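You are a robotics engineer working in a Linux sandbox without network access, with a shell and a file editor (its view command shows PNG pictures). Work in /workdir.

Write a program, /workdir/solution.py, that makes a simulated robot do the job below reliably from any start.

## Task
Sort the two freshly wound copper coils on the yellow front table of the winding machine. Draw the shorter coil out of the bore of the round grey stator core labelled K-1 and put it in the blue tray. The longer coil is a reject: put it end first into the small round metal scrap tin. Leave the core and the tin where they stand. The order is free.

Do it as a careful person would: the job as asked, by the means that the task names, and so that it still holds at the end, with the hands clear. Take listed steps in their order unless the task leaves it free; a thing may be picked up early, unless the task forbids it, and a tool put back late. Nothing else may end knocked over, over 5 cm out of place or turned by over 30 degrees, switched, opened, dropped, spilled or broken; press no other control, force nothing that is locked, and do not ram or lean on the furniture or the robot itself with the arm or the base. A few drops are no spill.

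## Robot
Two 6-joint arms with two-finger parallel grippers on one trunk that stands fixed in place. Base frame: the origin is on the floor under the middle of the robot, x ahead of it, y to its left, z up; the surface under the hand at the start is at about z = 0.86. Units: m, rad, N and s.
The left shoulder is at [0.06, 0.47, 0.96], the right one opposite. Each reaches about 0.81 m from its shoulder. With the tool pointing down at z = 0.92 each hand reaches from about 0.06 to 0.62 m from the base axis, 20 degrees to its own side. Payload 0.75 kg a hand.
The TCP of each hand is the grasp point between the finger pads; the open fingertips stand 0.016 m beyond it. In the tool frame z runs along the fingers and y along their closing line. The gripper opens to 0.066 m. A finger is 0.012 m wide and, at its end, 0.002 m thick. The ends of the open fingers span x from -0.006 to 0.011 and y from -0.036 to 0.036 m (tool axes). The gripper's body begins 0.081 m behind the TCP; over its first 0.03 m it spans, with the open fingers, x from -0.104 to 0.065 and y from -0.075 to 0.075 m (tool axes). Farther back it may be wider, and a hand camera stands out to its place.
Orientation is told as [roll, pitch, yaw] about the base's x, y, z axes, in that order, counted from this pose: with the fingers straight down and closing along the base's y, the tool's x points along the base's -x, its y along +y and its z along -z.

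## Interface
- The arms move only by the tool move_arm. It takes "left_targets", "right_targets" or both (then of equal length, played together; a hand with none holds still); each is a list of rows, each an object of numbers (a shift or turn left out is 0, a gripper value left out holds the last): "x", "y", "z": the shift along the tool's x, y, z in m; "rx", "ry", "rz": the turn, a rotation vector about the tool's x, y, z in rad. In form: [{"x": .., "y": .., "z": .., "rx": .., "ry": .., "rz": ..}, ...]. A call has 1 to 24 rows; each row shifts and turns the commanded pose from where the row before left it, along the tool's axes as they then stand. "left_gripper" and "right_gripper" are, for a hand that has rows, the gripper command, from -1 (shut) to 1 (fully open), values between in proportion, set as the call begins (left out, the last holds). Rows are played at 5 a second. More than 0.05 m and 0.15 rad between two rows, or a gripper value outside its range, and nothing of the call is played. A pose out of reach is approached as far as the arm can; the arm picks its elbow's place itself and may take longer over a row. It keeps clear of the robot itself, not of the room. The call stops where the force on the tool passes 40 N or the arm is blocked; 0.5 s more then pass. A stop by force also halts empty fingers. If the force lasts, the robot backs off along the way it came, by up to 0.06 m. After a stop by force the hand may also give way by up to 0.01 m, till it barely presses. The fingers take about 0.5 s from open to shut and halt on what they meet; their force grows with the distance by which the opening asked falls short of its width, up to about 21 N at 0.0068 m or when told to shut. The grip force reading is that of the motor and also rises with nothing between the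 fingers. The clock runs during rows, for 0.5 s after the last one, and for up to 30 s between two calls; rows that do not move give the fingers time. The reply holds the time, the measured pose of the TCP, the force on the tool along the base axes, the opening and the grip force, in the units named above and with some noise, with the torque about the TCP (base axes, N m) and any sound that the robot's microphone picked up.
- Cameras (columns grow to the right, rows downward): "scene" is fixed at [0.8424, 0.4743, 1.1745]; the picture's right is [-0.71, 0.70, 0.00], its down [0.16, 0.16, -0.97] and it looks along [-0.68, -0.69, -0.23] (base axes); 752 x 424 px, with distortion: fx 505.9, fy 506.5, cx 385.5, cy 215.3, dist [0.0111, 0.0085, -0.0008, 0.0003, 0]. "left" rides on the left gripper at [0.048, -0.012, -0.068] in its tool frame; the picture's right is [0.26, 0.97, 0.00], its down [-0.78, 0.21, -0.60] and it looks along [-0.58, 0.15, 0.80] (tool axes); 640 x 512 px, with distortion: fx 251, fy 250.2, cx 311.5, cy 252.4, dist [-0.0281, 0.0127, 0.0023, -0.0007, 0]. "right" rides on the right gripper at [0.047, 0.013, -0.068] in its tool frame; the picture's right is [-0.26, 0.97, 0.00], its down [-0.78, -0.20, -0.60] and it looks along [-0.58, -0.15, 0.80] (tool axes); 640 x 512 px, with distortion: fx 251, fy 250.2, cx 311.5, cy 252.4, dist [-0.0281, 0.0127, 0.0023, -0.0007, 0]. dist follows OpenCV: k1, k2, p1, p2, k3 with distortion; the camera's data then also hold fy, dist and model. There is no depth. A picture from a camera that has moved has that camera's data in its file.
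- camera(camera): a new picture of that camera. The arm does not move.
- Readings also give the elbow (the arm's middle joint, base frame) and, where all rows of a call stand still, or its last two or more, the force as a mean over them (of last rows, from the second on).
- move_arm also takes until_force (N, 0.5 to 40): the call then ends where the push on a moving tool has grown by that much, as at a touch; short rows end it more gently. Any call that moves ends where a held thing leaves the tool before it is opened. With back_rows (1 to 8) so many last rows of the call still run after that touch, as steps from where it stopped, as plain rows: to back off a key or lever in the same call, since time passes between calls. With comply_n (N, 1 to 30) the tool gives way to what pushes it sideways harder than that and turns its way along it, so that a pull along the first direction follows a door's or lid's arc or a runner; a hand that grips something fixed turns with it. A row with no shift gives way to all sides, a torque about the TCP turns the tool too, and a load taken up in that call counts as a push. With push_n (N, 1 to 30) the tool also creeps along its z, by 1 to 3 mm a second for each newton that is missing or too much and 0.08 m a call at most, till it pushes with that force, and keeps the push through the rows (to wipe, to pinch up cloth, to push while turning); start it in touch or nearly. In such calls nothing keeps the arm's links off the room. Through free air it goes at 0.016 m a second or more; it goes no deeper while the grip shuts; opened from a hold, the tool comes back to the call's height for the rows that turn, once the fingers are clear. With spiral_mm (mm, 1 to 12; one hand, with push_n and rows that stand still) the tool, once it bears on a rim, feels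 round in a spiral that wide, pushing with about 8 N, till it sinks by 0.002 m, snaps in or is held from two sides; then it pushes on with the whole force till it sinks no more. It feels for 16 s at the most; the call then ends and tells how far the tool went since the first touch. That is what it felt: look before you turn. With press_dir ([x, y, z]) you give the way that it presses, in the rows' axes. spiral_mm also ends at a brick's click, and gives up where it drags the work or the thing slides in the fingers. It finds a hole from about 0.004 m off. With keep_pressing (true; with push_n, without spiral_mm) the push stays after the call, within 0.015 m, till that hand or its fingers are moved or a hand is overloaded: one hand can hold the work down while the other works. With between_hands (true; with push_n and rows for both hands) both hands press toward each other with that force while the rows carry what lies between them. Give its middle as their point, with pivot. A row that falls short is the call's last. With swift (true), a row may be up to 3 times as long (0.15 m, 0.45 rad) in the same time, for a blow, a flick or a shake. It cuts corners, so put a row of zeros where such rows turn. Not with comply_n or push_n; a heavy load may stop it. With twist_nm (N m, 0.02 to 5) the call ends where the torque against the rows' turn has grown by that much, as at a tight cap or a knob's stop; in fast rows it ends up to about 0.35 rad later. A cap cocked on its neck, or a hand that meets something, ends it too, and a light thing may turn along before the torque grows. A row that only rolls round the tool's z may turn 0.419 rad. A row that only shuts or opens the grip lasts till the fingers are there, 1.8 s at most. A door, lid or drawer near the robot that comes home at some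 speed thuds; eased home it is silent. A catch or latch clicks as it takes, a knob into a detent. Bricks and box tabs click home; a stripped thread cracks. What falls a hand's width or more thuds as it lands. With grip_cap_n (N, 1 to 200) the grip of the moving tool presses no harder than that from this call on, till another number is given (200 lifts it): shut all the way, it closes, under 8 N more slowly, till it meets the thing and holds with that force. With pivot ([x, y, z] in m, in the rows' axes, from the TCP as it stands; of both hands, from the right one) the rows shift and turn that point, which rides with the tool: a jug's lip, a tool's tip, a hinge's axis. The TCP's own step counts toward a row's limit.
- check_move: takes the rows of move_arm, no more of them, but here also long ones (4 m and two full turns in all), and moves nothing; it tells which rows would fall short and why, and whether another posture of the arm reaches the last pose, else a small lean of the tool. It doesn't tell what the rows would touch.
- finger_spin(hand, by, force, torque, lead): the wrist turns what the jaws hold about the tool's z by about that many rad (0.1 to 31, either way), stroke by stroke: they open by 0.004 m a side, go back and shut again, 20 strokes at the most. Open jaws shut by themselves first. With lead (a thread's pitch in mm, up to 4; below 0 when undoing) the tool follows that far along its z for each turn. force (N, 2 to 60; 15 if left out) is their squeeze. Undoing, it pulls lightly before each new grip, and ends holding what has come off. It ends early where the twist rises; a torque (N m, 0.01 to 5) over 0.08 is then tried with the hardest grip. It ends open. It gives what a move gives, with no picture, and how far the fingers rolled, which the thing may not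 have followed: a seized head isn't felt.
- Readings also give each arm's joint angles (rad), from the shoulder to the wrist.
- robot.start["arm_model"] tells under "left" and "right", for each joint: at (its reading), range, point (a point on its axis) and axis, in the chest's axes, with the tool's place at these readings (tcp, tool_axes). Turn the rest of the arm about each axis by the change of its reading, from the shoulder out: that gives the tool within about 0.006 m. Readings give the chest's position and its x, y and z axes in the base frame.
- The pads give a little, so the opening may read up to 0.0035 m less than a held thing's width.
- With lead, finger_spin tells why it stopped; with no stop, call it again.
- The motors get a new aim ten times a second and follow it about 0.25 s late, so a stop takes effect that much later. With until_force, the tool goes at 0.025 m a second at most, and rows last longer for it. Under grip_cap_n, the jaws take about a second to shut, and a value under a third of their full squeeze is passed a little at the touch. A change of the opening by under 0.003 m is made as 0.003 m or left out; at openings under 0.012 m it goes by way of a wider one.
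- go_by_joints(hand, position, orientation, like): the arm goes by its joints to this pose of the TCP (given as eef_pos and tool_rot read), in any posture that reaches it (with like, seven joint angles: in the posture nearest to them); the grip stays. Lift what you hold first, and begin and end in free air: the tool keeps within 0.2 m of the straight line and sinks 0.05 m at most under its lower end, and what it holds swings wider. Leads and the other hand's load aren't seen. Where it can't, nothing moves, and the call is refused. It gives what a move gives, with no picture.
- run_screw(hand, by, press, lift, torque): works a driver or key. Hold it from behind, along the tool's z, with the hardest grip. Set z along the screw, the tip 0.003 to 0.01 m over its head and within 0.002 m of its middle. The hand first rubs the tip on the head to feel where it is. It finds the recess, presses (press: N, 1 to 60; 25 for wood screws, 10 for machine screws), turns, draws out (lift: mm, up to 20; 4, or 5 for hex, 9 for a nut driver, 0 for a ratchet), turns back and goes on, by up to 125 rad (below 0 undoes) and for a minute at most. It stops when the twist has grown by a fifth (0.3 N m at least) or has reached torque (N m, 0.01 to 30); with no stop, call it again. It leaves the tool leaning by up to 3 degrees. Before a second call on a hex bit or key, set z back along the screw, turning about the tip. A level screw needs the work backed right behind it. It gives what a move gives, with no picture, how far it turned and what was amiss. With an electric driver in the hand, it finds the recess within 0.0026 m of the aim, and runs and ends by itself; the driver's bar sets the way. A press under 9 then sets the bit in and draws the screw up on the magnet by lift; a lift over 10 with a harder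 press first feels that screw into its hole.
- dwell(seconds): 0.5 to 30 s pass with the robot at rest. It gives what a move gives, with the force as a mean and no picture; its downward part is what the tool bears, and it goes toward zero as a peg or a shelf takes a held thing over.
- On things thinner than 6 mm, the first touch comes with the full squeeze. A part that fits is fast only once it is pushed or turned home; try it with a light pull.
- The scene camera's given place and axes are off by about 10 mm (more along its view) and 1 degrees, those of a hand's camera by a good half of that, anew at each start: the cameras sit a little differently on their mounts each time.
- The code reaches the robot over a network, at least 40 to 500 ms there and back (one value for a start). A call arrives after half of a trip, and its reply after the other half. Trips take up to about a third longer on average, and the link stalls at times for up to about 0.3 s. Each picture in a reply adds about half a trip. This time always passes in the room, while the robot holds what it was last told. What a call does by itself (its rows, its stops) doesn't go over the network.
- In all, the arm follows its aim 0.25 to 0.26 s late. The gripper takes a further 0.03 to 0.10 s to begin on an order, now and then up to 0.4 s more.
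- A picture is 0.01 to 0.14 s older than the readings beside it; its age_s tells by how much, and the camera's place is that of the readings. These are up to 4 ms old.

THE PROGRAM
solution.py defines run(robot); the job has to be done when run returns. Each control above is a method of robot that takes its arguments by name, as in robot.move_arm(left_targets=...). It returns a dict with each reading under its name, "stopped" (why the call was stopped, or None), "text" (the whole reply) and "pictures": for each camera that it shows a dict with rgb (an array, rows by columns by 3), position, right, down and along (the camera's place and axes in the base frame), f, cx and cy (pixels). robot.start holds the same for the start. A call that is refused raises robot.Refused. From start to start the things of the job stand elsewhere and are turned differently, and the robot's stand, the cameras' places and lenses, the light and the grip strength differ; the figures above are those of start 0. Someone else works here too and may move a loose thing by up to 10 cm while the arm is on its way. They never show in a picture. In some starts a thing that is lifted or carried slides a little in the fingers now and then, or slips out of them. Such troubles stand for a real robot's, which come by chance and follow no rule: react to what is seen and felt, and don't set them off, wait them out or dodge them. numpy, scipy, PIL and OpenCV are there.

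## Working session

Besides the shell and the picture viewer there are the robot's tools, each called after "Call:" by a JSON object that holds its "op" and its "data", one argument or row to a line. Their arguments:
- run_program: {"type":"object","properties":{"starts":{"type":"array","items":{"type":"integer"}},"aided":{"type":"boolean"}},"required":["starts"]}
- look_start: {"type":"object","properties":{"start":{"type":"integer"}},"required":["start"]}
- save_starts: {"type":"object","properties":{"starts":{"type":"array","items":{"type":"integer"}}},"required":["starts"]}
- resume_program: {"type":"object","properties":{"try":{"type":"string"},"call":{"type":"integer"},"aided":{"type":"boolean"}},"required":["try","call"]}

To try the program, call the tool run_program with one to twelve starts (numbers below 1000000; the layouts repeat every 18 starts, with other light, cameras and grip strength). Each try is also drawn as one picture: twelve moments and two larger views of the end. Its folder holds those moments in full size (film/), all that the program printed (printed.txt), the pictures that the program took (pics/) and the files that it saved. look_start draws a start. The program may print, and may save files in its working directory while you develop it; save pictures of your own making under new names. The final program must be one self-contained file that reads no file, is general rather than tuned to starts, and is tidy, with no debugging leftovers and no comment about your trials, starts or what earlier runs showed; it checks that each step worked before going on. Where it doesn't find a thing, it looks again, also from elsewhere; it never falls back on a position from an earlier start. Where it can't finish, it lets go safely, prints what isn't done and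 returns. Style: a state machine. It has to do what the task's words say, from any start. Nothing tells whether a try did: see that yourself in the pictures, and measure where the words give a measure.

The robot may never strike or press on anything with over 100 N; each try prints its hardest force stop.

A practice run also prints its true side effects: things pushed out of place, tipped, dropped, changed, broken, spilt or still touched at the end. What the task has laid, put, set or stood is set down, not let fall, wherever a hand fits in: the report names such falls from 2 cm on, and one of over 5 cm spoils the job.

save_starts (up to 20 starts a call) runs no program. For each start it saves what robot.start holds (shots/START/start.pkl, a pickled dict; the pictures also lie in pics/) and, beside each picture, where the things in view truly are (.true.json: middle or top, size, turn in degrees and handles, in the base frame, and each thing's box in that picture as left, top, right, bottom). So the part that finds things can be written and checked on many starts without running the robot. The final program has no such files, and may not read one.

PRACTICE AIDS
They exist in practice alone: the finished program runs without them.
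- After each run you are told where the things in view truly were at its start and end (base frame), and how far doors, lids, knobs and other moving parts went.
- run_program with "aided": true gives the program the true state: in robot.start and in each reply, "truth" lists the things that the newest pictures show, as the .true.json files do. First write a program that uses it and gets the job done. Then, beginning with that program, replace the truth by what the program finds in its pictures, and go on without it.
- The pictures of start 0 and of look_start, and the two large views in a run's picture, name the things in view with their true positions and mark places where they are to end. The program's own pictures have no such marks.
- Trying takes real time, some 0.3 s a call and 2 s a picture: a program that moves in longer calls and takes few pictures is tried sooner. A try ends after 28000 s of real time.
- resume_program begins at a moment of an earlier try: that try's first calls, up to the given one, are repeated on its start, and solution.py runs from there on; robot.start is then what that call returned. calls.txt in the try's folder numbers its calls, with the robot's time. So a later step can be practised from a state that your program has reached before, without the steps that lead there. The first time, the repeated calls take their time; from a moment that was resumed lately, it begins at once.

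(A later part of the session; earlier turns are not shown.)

View /workdir/pics/m_scene_0.png

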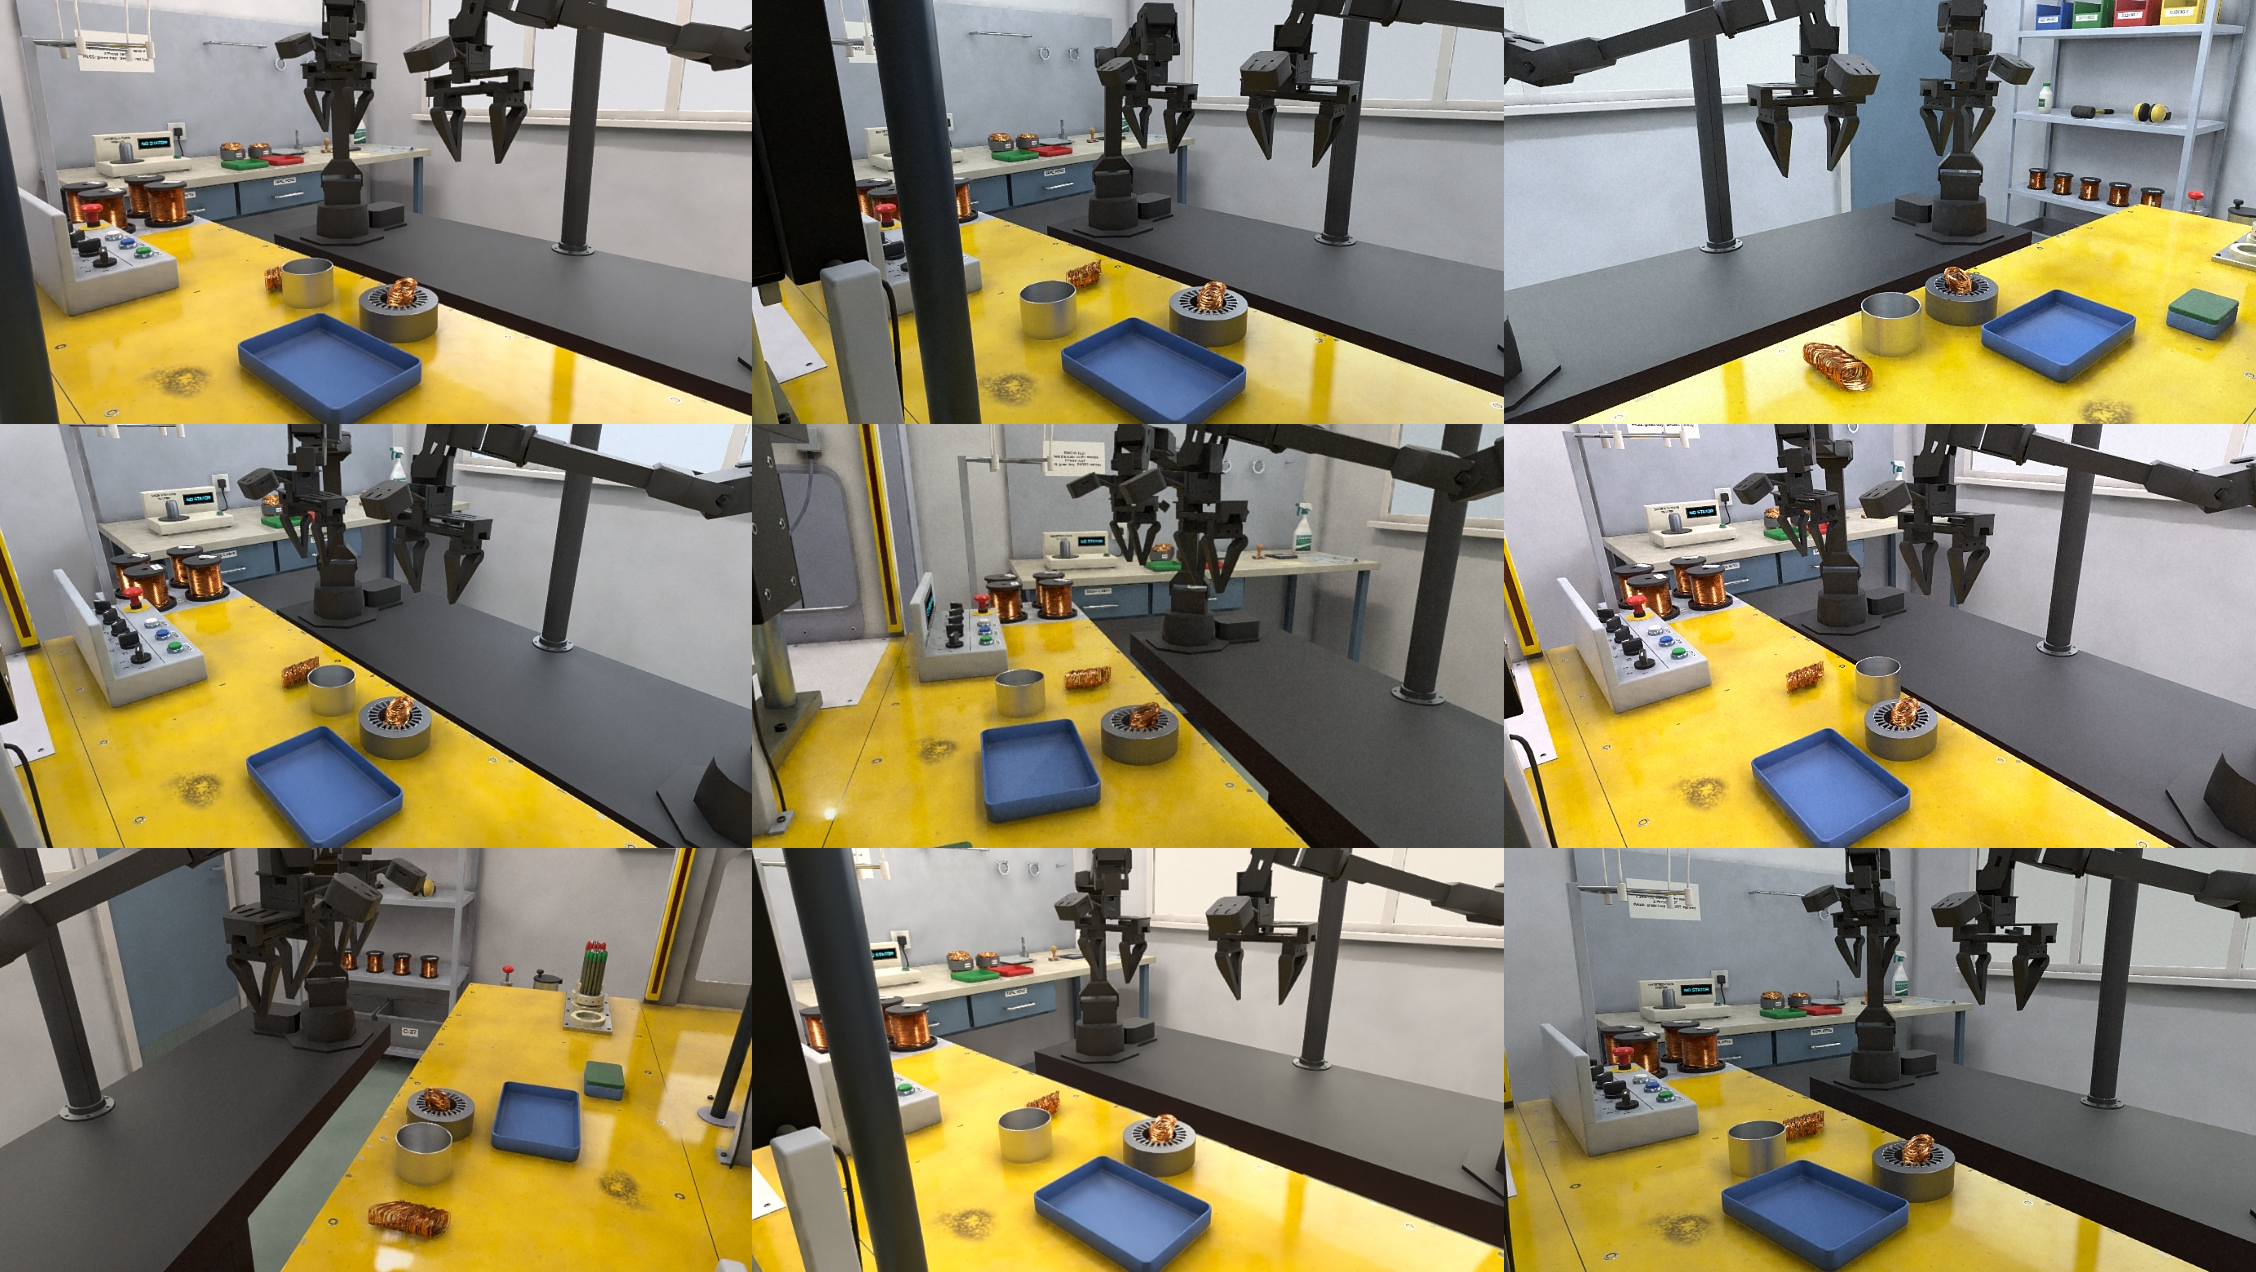

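View /workdir/pics/m_scene_1.png

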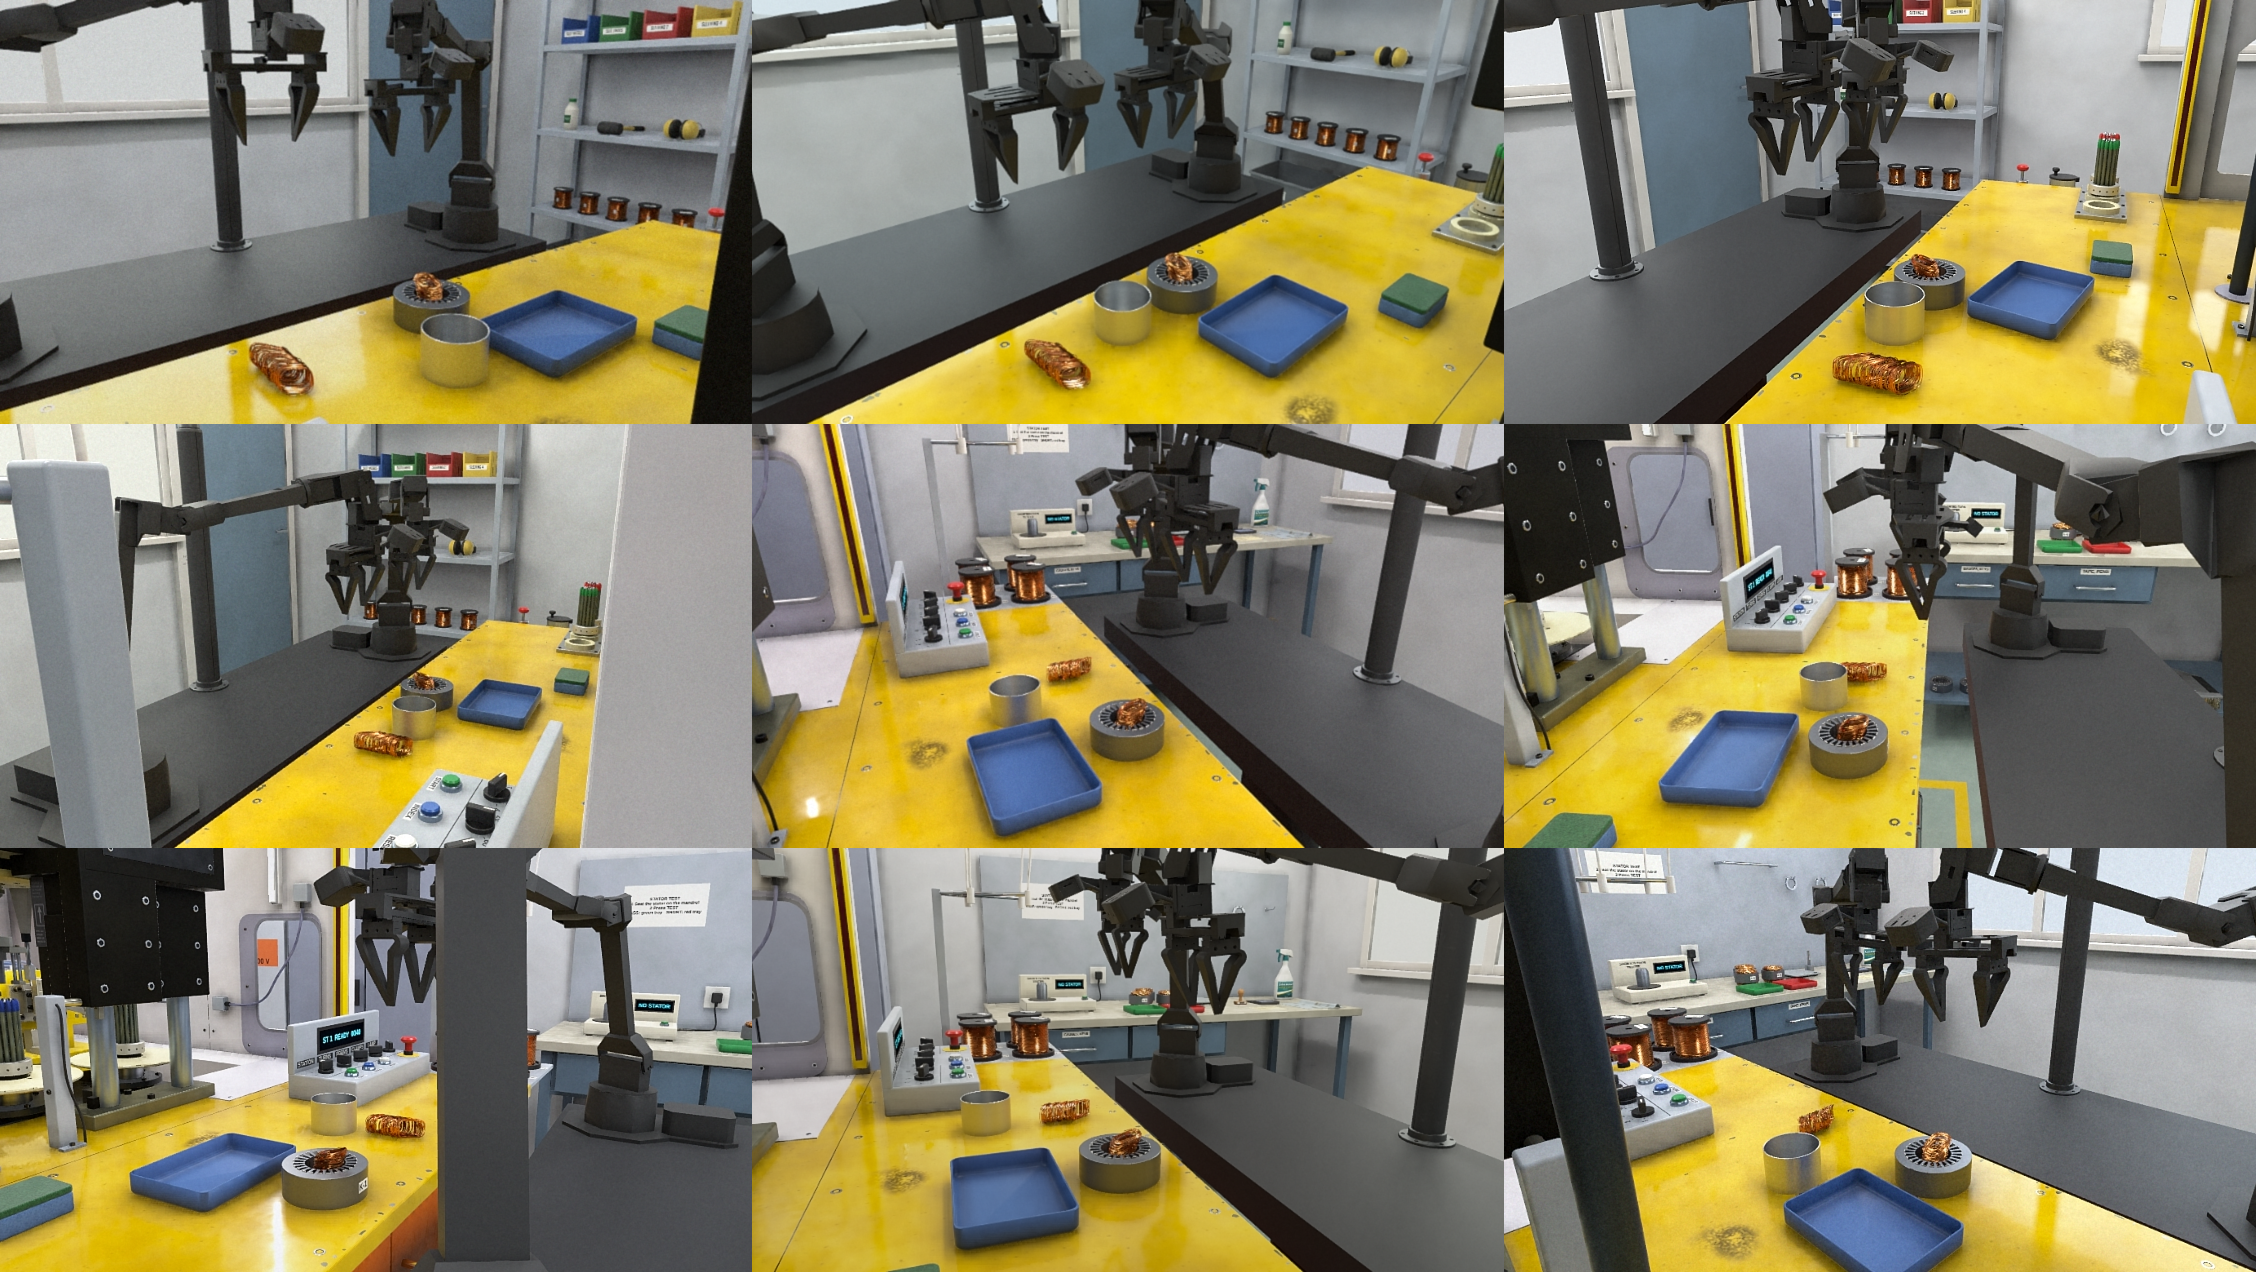

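View /workdir/pics/m_right_0.png

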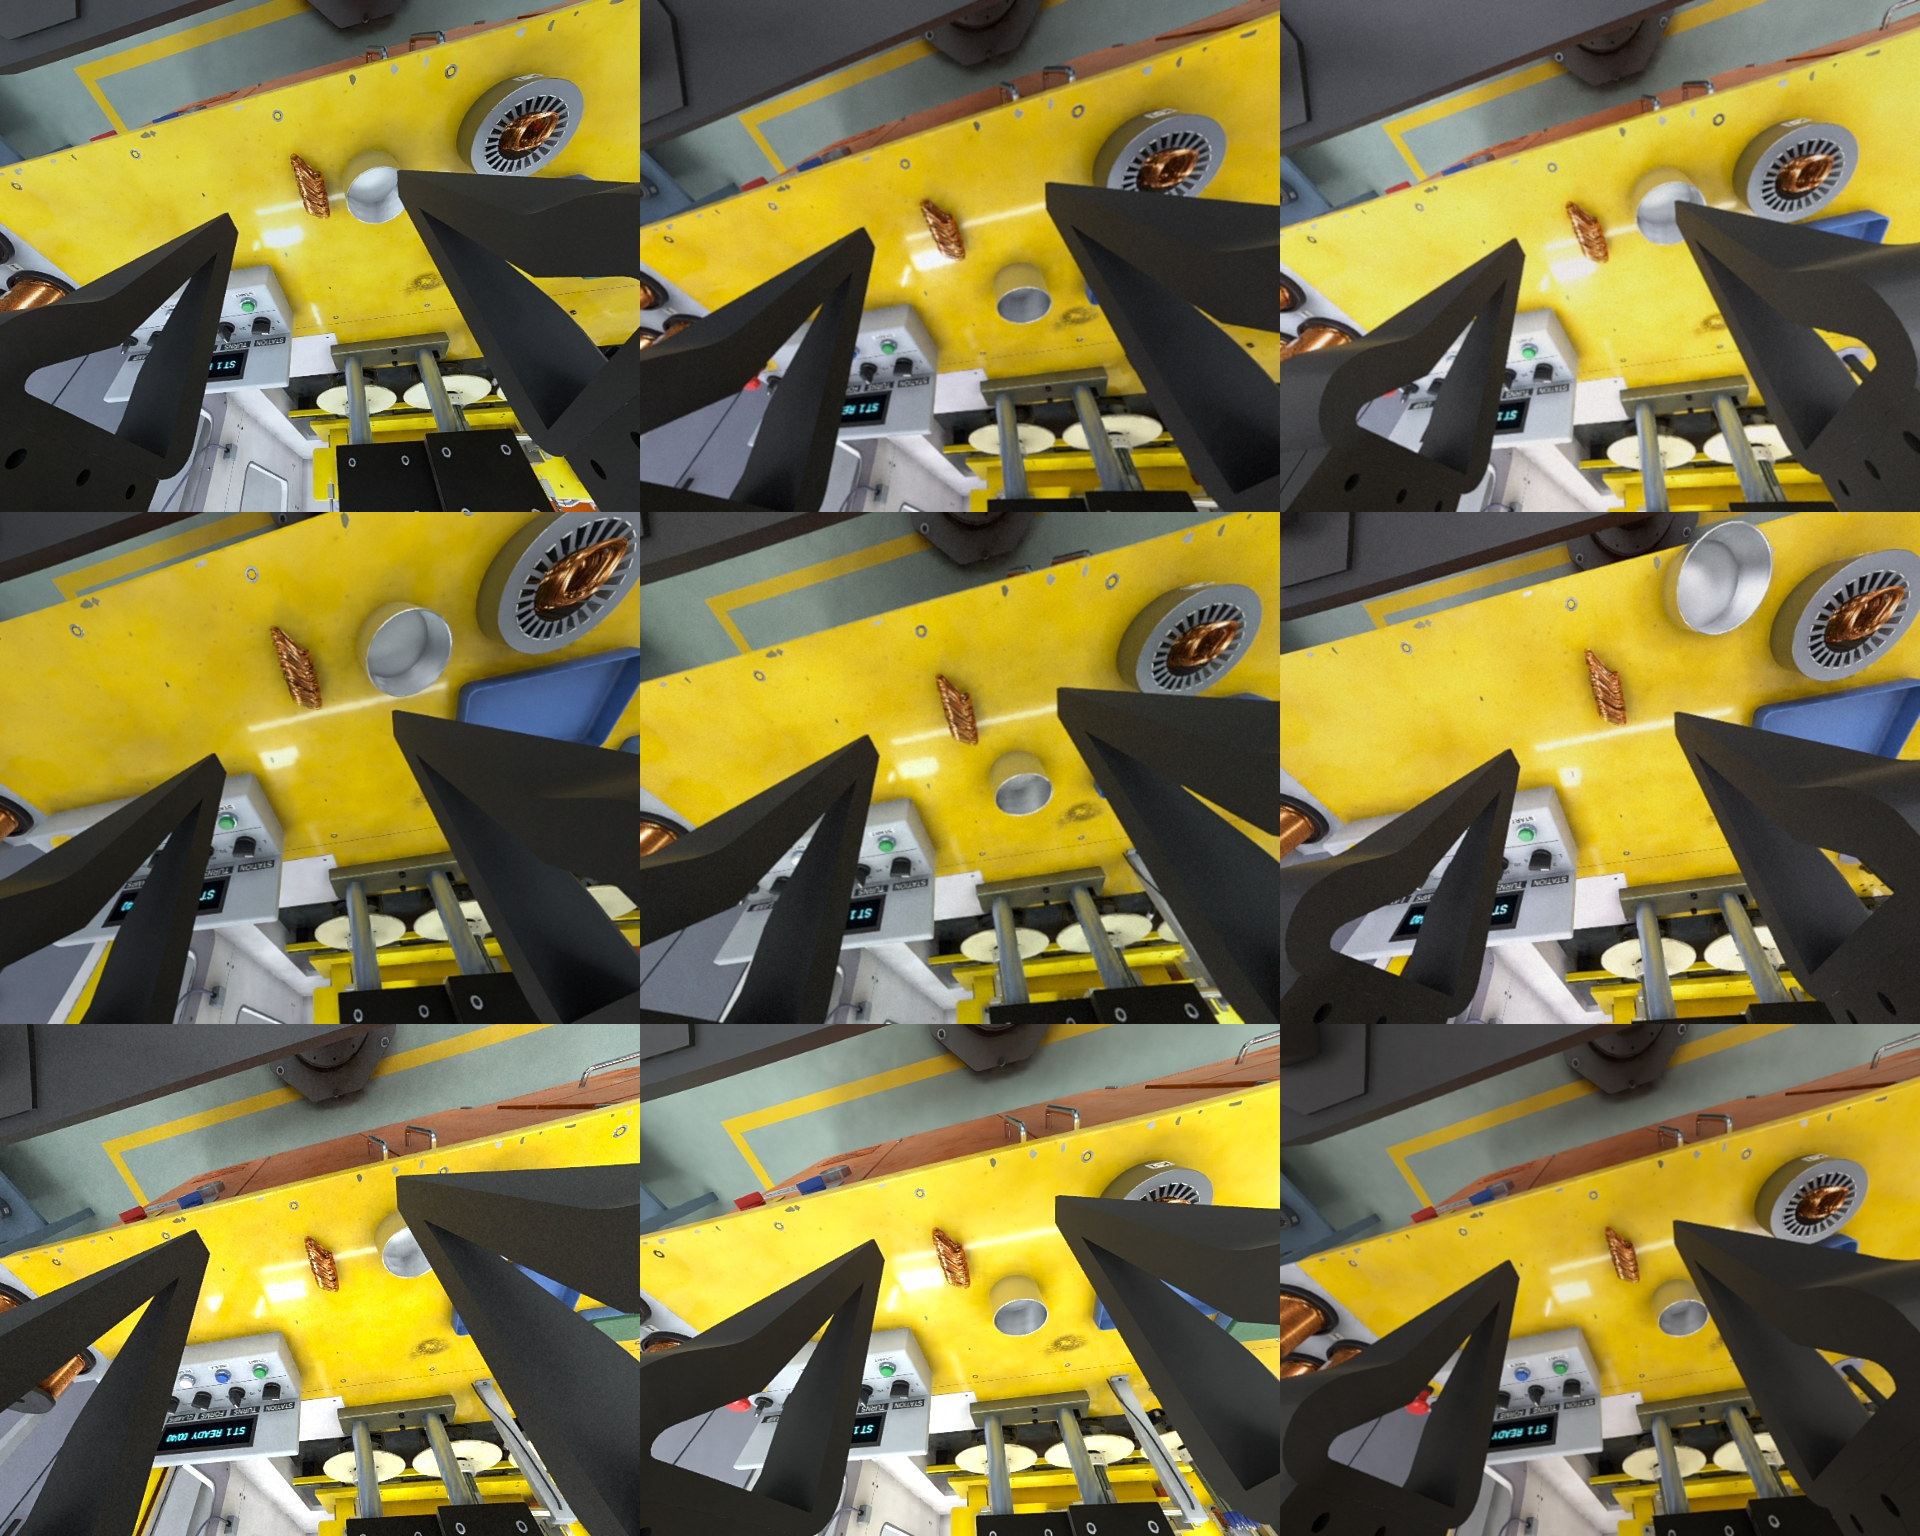

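```bash
cd /workdir; mkdir -p dev; cat > dev/common.py <<'EOF'
import pickle, json, numpy as np, cv2
from scipy.spatial.transform import Rotation as Rot
R0=np.diag([-1.,1,-1])
def toolR(rpy): return Rot.from_euler('xyz',rpy).as_matrix()@R0
def load(s):
    d=pickle.load(open(f'/workdir/shots/{s}/start.pkl','rb'))
    T={}
    for c in ['scene','left','right']:
        for t in json.load(open(f'/workdir/shots/{s}/pics/000_{c}.true.json'))['things']:
            if 'centre' in t: T[t['name']]=t
    return d,T
def camR(p): return np.array([p['right'],p['down'],p['along']]).T
def proj(p,X):
    X=np.atleast_2d(X)
    c=(X-np.array(p['position']))@camR(p)
    x=c[:,0]/c[:,2];y=c[:,1]/c[:,2]
    k1,k2,p1,p2,k3=p['dist']
    r2=x*x+y*y;k=1+k1*r2+k2*r2**2+k3*r2**3
    xd=x*k+2*p1*x*y+p2*(r2+2*x*x);yd=y*k+p1*(r2+2*y*y)+2*p2*x*y
    return np.c_[p['f']*xd+p['cx'],p['fy']*yd+p['cy']]
EOF
cd dev; python3 -c "
from common import *
np.set_printoptions(precision=4,suppress=True,linewidth=200)
for s in range(18):
    d,T=load(s)
    for h in ['left','right']:
        R=toolR(d[h+'_tool_rot']);p=d['pictures'][h]
        print(s,h,R.T@(p['position']-np.array(d[h+'_eef_pos'])), R.T@p['along'],R.T@p['right'],p['f'],p['fy'],p['cx'],p['cy'],p['dist'])
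"
python3 -c "
from PIL import Image
a=Image.open('/workdir/shots/6/pics/000_scene.png').crop((340,220,500,410)).resize((800,950),Image.LANCZOS)
b=Image.open('/workdir/shots/3/pics/000_right.png').crop((240,0,640,220)).resize((1200,660),Image.LANCZOS)
c=Image.open('/workdir/shots/11/pics/000_scene.png').crop((310,240,490,410)).resize((900,850),Image.LANCZOS)
M=Image.new('RGB',(1700,1610));M.paste(a,(0,0));M.paste(c,(800,0));M.paste(b,(0,950));M.save('/workdir/pics/z.png')"
```

```text
0 left [ 0.0467 -0.0127 -0.0683] [-0.5767  0.1534  0.8023] [ 0.2564  0.9666 -0.0006] 251.0 250.2 311.5 252.4 [-0.0281  0.0127  0.0023 -0.0007  0.    ]
0 right [ 0.0477  0.0122 -0.0681] [-0.5777 -0.1523  0.8019] [-0.2545  0.967   0.0002] 251.0 250.2 311.5 252.4 [-0.0281  0.0127  0.0023 -0.0007  0.    ]
1 left [ 0.0482 -0.0124 -0.0683] [-0.5767  0.1525  0.8026] [ 0.2541  0.9671 -0.0011] 251.0 250.2 311.5 252.4 [-0.0281  0.0127  0.0023 -0.0007  0.    ]
1 right [ 0.0476  0.0128 -0.0682] [-0.5763 -0.1535  0.8027] [-0.2577  0.9662 -0.0004] 251.0 250.2 311.5 252.4 [-0.0281  0.0127  0.0023 -0.0007  0.    ]
2 left [ 0.0496 -0.0127 -0.0667] [-0.5775  0.1531  0.8018] [ 0.254   0.9672 -0.0017] 251.0 250.2 311.5 252.4 [-0.0281  0.0127  0.0023 -0.0007  0.    ]
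2 right [ 0.0473  0.0128 -0.068 ] [-0.5772 -0.151   0.8025] [-0.257   0.9664 -0.0031] 251.0 250.2 311.5 252.4 [-0.0281  0.0127  0.0023 -0.0007  0.    ]
3 left [ 0.0487 -0.0129 -0.0684] [-0.5786  0.1539  0.801 ] [ 0.2554  0.9669 -0.0013] 251.0 250.2 311.5 252.4 [-0.0281  0.0127  0.0023 -0.0007  0.    ]
3 right [ 0.0478  0.013  -0.0682] [-0.5778 -0.1533  0.8016] [-0.2554  0.9667  0.0008] 251.0 250.2 311.5 252.4 [-0.0281  0.0127  0.0023 -0.0007  0.    ]
4 left [ 0.0466 -0.0125 -0.0681] [-0.5773  0.151   0.8025] [0.2561 0.9667 0.0023] 251.0 250.2 311.5 252.4 [-0.0281  0.0127  0.0023 -0.0007  0.    ]
4 right [ 0.0475  0.0122 -0.0682] [-0.5761 -0.1544  0.8026] [-0.2559  0.9667  0.0025] 251.0 250.2 311.5 252.4 [-0.0281  0.0127  0.0023 -0.0007  0.    ]
5 left [ 0.0482 -0.0121 -0.0678] [-0.5779  0.1513  0.8019] [0.2547 0.9669 0.0011] 251.0 250.2 311.5 252.4 [-0.0281  0.0127  0.0023 -0.0007  0.    ]
5 right [ 0.0472  0.0128 -0.0681] [-0.5761 -0.154   0.8027] [-0.2573  0.9663  0.0009] 251.0 250.2 311.5 252.4 [-0.0281  0.0127  0.0023 -0.0007  0.    ]
6 left [ 0.0476 -0.0134 -0.0682] [-0.5753  0.1533  0.8035] [ 0.2552  0.9669 -0.0015] 251.0 250.2 311.5 252.4 [-0.0281  0.0127  0.0023 -0.0007  0.    ]
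6 right [ 0.0477  0.0127 -0.0679] [-0.5765 -0.1523  0.8027] [-0.2565  0.9665 -0.0009] 251.0 250.2 311.5 252.4 [-0.0281  0.0127  0.0023 -0.0007  0.    ]
7 left [ 0.0476 -0.012  -0.0682] [-0.577   0.1517  0.8025] [0.2557 0.9667 0.0011] 251.0 250.2 311.5 252.4 [-0.0281  0.0127  0.0023 -0.0007  0.    ]
7 right [ 0.047   0.0125 -0.0679] [-0.5766 -0.1531  0.8026] [-0.2553  0.9668  0.0009] 251.0 250.2 311.5 252.4 [-0.0281  0.0127  0.0023 -0.0007  0.    ]
8 left [ 0.0482 -0.0124 -0.0683] [-0.5768  0.1532  0.8024] [0.2566 0.9664 0.0001] 251.0 250.2 311.5 252.4 [-0.0281  0.0127  0.0023 -0.0007  0.    ]
8 right [ 0.0474  0.0131 -0.0682] [-0.5773 -0.1512  0.8024] [-0.2546  0.967  -0.001 ] 251.0 250.2 311.5 252.4 [-0.0281  0.0127  0.0023 -0.0007  0.    ]
9 left [ 0.0483 -0.0126 -0.0681] [-0.5774  0.1519  0.8022] [0.2568 0.9665 0.0017] 251.0 250.2 311.5 252.4 [-0.0281  0.0127  0.0023 -0.0007  0.    ]
9 right [ 0.0475  0.0131 -0.0679] [-0.5773 -0.1528  0.8022] [-0.2562  0.9667 -0.0002] 251.0 250.2 311.5 252.4 [-0.0281  0.0127  0.0023 -0.0007  0.    ]
10 left [ 0.0468 -0.0129 -0.0679] [-0.5771  0.1528  0.8023] [ 0.2558  0.9667 -0.0001] 251.0 250.2 311.5 252.4 [-0.0281  0.0127  0.0023 -0.0007  0.    ]
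10 right [ 0.0479  0.0122 -0.0681] [-0.5773 -0.1537  0.8019] [-0.257   0.9664  0.0003] 251.0 250.2 311.5 252.4 [-0.0281  0.0127  0.0023 -0.0007  0.    ]
11 left [ 0.0483 -0.0132 -0.0681] [-0.5766  0.1531  0.8026] [ 0.2539  0.9673 -0.002 ] 251.0 250.2 311.5 252.4 [-0.0281  0.0127  0.0023 -0.0007  0.    ]
11 right [ 0.0476  0.0128 -0.0679] [-0.5751 -0.1535  0.8035] [-0.2581  0.966  -0.0002] 251.0 250.2 311.5 252.4 [-0.0281  0.0127  0.0023 -0.0007  0.    ]
12 left [ 0.0478 -0.0117 -0.0683] [-0.5774  0.1523  0.8022] [0.2555 0.9667 0.0004] 251.0 250.2 311.5 252.4 [-0.0281  0.0127  0.0023 -0.0007  0.    ]
12 right [ 0.0472  0.0124 -0.0675] [-0.5776 -0.1526  0.8019] [-0.2553  0.9668 -0.    ] 251.0 250.2 311.5 252.4 [-0.0281  0.0127  0.0023 -0.0007  0.    ]
13 left [ 0.0476 -0.0131 -0.0683] [-0.5767  0.1534  0.8025] [0.2577 0.9662 0.0005] 251.0 250.2 311.5 252.4 [-0.0281  0.0127  0.0023 -0.0007  0.    ]
13 right [ 0.0479  0.0125 -0.0679] [-0.5763 -0.1528  0.8028] [-0.2556  0.9668  0.0005] 251.0 250.2 311.5 252.4 [-0.0281  0.0127  0.0023 -0.0007  0.    ]
14 left [ 0.0474 -0.0135 -0.0683] [-0.5772  0.1536  0.8021] [ 0.2566  0.9666 -0.0005] 251.0 250.2 311.5 252.4 [-0.0281  0.0127  0.0023 -0.0007  0.    ]
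14 right [ 0.0479  0.0128 -0.0681] [-0.5771 -0.1525  0.8022] [-0.2558  0.9667 -0.0002] 251.0 250.2 311.5 252.4 [-0.0281  0.0127  0.0023 -0.0007  0.    ]
15 left [ 0.047  -0.0126 -0.068 ] [-0.5783  0.1516  0.8016] [0.2561 0.9667 0.0019] 251.0 250.2 311.5 252.4 [-0.0281  0.0127  0.0023 -0.0007  0.    ]
15 right [ 0.0477  0.0124 -0.0679] [-0.5773 -0.1537  0.8019] [-0.256   0.9668  0.001 ] 251.0 250.2 311.5 252.4 [-0.0281  0.0127  0.0023 -0.0007  0.    ]
16 left [ 0.0481 -0.0133 -0.0685] [-0.5773  0.1526  0.8021] [ 0.2539  0.9673 -0.0013] 251.0 250.2 311.5 252.4 [-0.0281  0.0127  0.0023 -0.0007  0.    ]
16 right [ 0.0482  0.0129 -0.0681] [-0.5764 -0.1536  0.8026] [-0.2588  0.9659 -0.001 ] 251.0 250.2 311.5 252.4 [-0.0281  0.0127  0.0023 -0.0007  0.    ]
17 left [ 0.0479 -0.0124 -0.0684] [-0.5768  0.1541  0.8022] [ 0.2575  0.9663 -0.0005] 251.0 250.2 311.5 252.4 [-0.0281  0.0127  0.0023 -0.0007  0.    ]
17 right [ 0.0473  0.0127 -0.068 ] [-0.5779 -0.1529  0.8016] [-0.2557  0.9667  0.0001] 251.0 250.2 311.5 252.4 [-0.0281  0.0127  0.0023 -0.0007  0.    ]
```

View /workdir/pics/z.png

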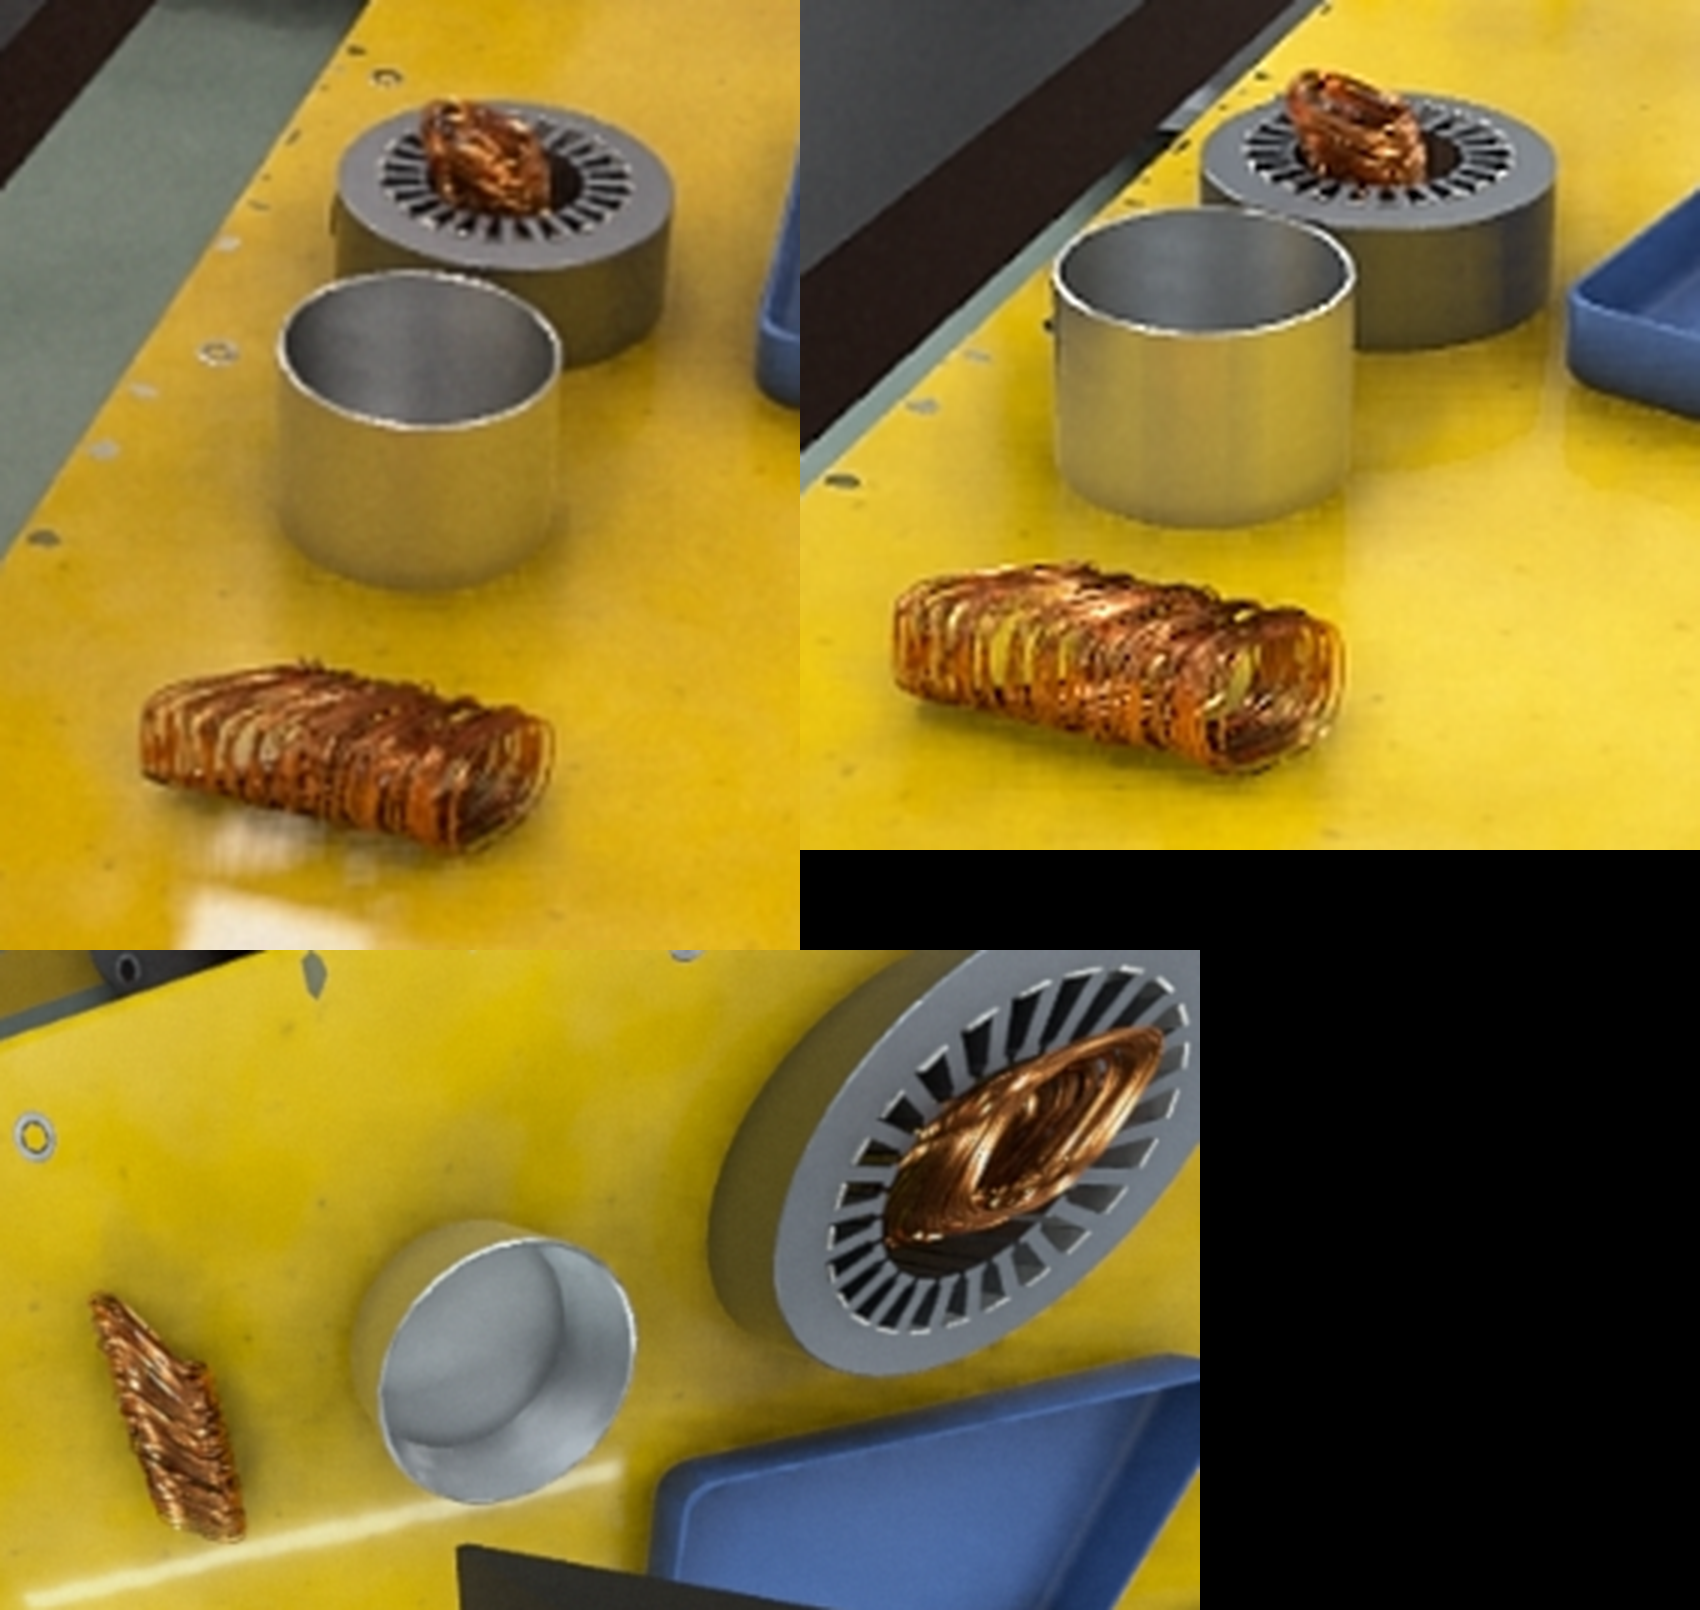

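```bash
cd /workdir; cat > solution.py <<'EOF'
import numpy as np, pickle, time
from scipy.spatial.transform import Rotation as Rot
R0=np.diag([-1.,1,-1])
def toolR(rpy): return Rot.from_euler('xyz',rpy).as_matrix()@R0
def run(robot):
    log=[robot.start]
    print([a for a in dir(robot) if not a.startswith('_')])
    cmd={h:[np.array(robot.start[h+'_eef_pos']),toolR(robot.start[h+'_tool_rot'])] for h in ('left','right')}
    def go(h,p,rpy,grip=None):
        p=np.array(p);R=toolR(np.radians(rpy))
        p0,Rc=cmd[h]
        rv=Rot.from_matrix(Rc.T@R).as_rotvec()
        n=int(max(1,np.ceil(np.linalg.norm(p-p0)/0.03),np.ceil(np.linalg.norm(rv)/0.12)))
        rows=[]
        for i in range(n):
            d=Rc.T@(p-p0)/n
            rows.append(dict(x=d[0],y=d[1],z=d[2],rx=rv[0]/n,ry=rv[1]/n,rz=rv[2]/n))
            Rc=Rc@Rot.from_rotvec(rv/n).as_matrix()
        rows+=[{'x':0.0},{'x':0.0}]
        kw={h+'_targets':rows}
        if grip is not None: kw[h+'_gripper']=grip
        t=time.time()
        r=robot.move_arm(**kw)
        cmd[h]=[p,R]
        print(h,p,rpy,'->',np.round(np.array(r[h+'_eef_pos'])-p,4),np.round(np.degrees(Rot.from_matrix(toolR(r[h+'_tool_rot'])@R.T).as_rotvec()),2),r['stopped'],list(r['pictures']),r[h+'_ft_force'],r[h+'_opening'],r['time_s'],round(time.time()-t,2))
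        log.append(r)
        return r
    r=go('left',[0.28,0.25,1.1],[0,0,0]); print(r['text'])
    T={t['name']:t for t in robot.start['truth'] if 'centre' in t} if isinstance(robot.start['truth'],list) else None
    print(type(robot.start['truth']))
    go('right',[0.33,-0.15,1.10],[0,20,0])
    go('right',[0.40,-0.10,1.08],[0,30,0],-1)
    go('right',[0.40,-0.10,1.02],[0,30,0],0)
    go('right',[0.36,-0.12,1.02],[0,0,0],1)
    go('right',[0.30,-0.12,1.02],[0,-30,30])
    go('right',[0.30,-0.12,1.00],[0,-50,40])
    go('right',[0.36,-0.12,1.02],[0,0,0],1)
    go('right',[0.36,-0.12,1.05],[0,0,90],1)
    go('right',[0.38,-0.12,1.05],[0,25,170],1)
    go('right',[0.36,-0.12,1.05],[0,0,90],1)
    go('right',[0.3,-0.3,1.1],[0,0,0],1)
    go('left',[0.33,0.08,1.08],[0,20,0])
    go('left',[0.38,0.06,1.02],[0,30,0])
    go('left',[0.33,0.06,1.02],[0,0,-40])
    go('left',[0.33,0.1,1.02],[0,-40,-40])
    go('left',[0.28,0.25,1.1],[0,0,0])
    r=robot.camera(camera='left'); print(r['text'], list(r.keys()))
    print(robot.check_move(left_targets=[{'z':0.1},{'x':-0.6}])['text'])
    pickle.dump(log,open('log.pkl','wb'))
EOF
```

```text
(no output)
```

Call:
{"op": "run_program", "data": {
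  "starts": [1],
  "aided": true
}}

```text
start 1: the program ran to its end; ended at 48 s after 19 calls; force stops 0; side effects: none; picture: runs/002_start1/film.png
truly, at the start (base frame, m): short copper coil middle [0.367, 0.07, 0.892], turned -90.0 degrees; coil tray top [0.52, 0.1, 0.863], turned -92.0 degrees; tall copper coil middle [0.39, -0.179, 0.876], turned -90.0 degrees; scrap tin middle [0.524, -0.098, 0.887], turned -151.0 degrees; bare stator core middle [0.37, 0.07, 0.88], turned -90.0 degrees; coil tray middle [0.52, 0.1, 0.874], turned -90.0 degrees; start button middle [0.562, -0.335, 0.925], slid to -0.0 (shut 0.0, open 0.005); station dial middle [0.622, -0.332, 0.926], turned to 0.0 degrees (shut 0.0, open 150.0)
truly, at the end (base frame, m): short copper coil middle [0.367, 0.07, 0.892], turned -90.0 degrees; coil tray top [0.52, 0.1, 0.863], turned -92.0 degrees; tall copper coil middle [0.39, -0.179, 0.876], turned -90.0 degrees; scrap tin middle [0.524, -0.098, 0.887], turned -151.0 degrees; bare stator core middle [0.37, 0.07, 0.88], turned -90.0 degrees; start button middle [0.562, -0.335, 0.925], slid to -0.0 (shut 0.0, open 0.005); index button middle [0.562, -0.41, 0.925], slid to -0.0 (shut 0.0, open 0.005); reset button middle [0.562, -0.485, 0.925], slid to -0.0 (shut 0.0, open 0.005); station dial middle [0.622, -0.332, 0.926], turned to 0.0 degrees (shut 0.0, open 150.0); turns dial middle [0.622, -0.407, 0.926], turned to 60.0 degrees (shut 0.0, open 120.0); forms switch middle [0.622, -0.482, 0.926], turned to 0.0 degrees (shut 0.0, open 90.0); coil tray middle [0.52, 0.1, 0.874], turned -90.0 degrees; air valve middle [0.294, -0.44, 0.675], turned to 90.0 degrees (shut 0.0, open 90.0); emergency stop middle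 [0.56, -0.615, 0.949], slid to 0.0 (shut 0.0, open 0.009)
truly, parts that move: start button slides from 0 (shut) to 5 (open) mm: -0 at the start, -0 to -0 on the way, -0 at the end; station dial turns from 0 (shut) to 150 (open) degrees: 0 at the start, 0 to 0 on the way, 0 at the end; turns dial turns from 0 (shut) to 120 (open) degrees: 60 at the start, 60 to 60 on the way, 60 at the end; forms switch turns from 0 (shut) to 90 (open) degrees: 0 at the start, 0 to 0 on the way, 0 at the end; air valve turns from 0 (shut) to 90 (open) degrees: 90 at the start, 90 to 90 on the way, 90 at the end; emergency stop slides from 0 (shut) to 9 (open) mm: 0 at the start, 0 to 0 on the way, 0 at the end; index button slides from 0 (shut) to 5 (open) mm: -0 at the start, -0 to -0 on the way, -0 at the end; reset button slides from 0 (shut) to 5 (open) mm: -0 at the start, -0 to -0 on the way, -0 at the end
 0.0, 1.194, 0.003, 1.773, 1.038]
right_elbow: [0.1172, -0.372, 1.244]
left joints allow a turn about the tool's z of: [3.84, -2.269]
chest position: [0.0, -0.0002, 0.96]
chest axes: [[1.0, 0.0, 0.0], [0.0, 1.0, 0.0], [0.0, 0.0, 1.0]]
<class 'list'>
right [ 0.33 -0.15  1.1 ] [0, 20, 0] -> [-0.0015 -0.001   0.0024] [ 0.16 -0.18 -0.46] None [] [-19.3, -16.1, -14.5] 0.0659 4.1 2.51
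right [ 0.4  -0.1   1.08] [0, 30, 0] -> [-0.0503 -0.035   0.0162] [ 0.48 -7.2   0.06] None [] [-23.5, -20.5, -16.0] 0.0 5.8 2.14
right [ 0.4  -0.1   1.02] [0, 30, 0] -> [-0.0407 -0.0317  0.0022] [-0.62 -5.88  0.08] None [] [22.9, 21.4, 8.0] 0.033 7.7 3.13
right [ 0.36 -0.12  1.02] [0, 0, 0] -> [-0.0399 -0.0336  0.0014] [-0.52 -6.24 -0.2 ] None [] [12.6, 15.5, 5.7] 0.0659 10.0 3.11
right [ 0.3  -0.12  1.02] [0, -30, 30] -> [-0.0401 -0.0339 -0.0037] [-0.65 -6.58 -0.17] None [] [4.6, 13.6, 3.3] 0.0659 12.7 3.48
right [ 0.3  -0.12  1.  ] [0, -50, 40] -> [-0.0369 -0.0338 -0.0011] [-0.53 -7.19 -0.51] None [] [4.6, 14.8, 0.8] 0.0659 15.0 4.1
right [ 0.36 -0.12  1.02] [0, 0, 0] -> [-0.0426 -0.0366  0.0101] [ 0.41 -7.22  0.14] None [] [-10.9, -13.0, -7.6] 0.0659 18.4 4.19
right [ 0.36 -0.12  1.05] [0, 0, 90] -> [-0.0455 -0.0366  0.0028] [-0.24 -6.59 -0.2 ] None [] [-3.4, -6.7, -6.8] 0.0659 22.5 6.07
right [ 0.38 -0.12  1.05] [0, 25, 170] -> [-0.0445 -0.0337  0.0035] [-0.58 -6.22 -0.51] None [] [9.1, 15.9, 4.9] 0.0659 26.6 5.38
right [ 0.36 -0.12  1.05] [0, 0, 90] -> [-0.0459 -0.035   0.0061] [ 0.   -6.76  0.07] None [] [-1.8, -2.1, -2.8] 0.0659 30.5 6.17
right [ 0.3 -0.3  1.1] [0, 0, 0] -> [-0.05   -0.0334 -0.0016] [ 0.64 -6.82  0.21] None [] [8.7, 8.7, 7.1] 0.0659 34.7 5.32
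left [0.33 0.08 1.08] [0, 20, 0] -> [ 0.0012 -0.0003  0.0063] [-0.92 -0.81  0.33] None [] [0.9, -0.9, 4.3] 0.0659 37.2 4.47
left [0.38 0.06 1.02] [0, 30, 0] -> [-0.046   0.0178  0.0554] [-0.37 -9.2   0.06] None [] [-17.3, 19.1, -11.5] 0.0659 38.4 1.78
left [0.33 0.06 1.02] [0, 0, -40] -> [-0.0425  0.0158  0.0342] [ 0.93 -8.33  0.31] None [] [11.0, -17.3, 5.5] 0.0659 41.4 4.03
left [0.33 0.1  1.02] [0, -40, -40] -> [-0.0438  0.0175  0.0388] [ 0.77 -8.73  0.4 ] None [] [6.1, -14.2, 3.4] 0.0659 43.9 3.67
left [0.28 0.25 1.1 ] [0, 0, 0] -> [-0.0568  0.0166  0.0292] [ 0.49 -8.71 -0.3 ] None [] [1.4, -2.0, -8.3] 0.0659 47.0 3.82
taken ['stopped', 'text', 'taken', 'truth', 'pictures']
left hand would fall short: row 2 (row 2: the arm is stretched; short by 0.273 m and 0.0 rad; no clear posture reaches the last pose from here)
```

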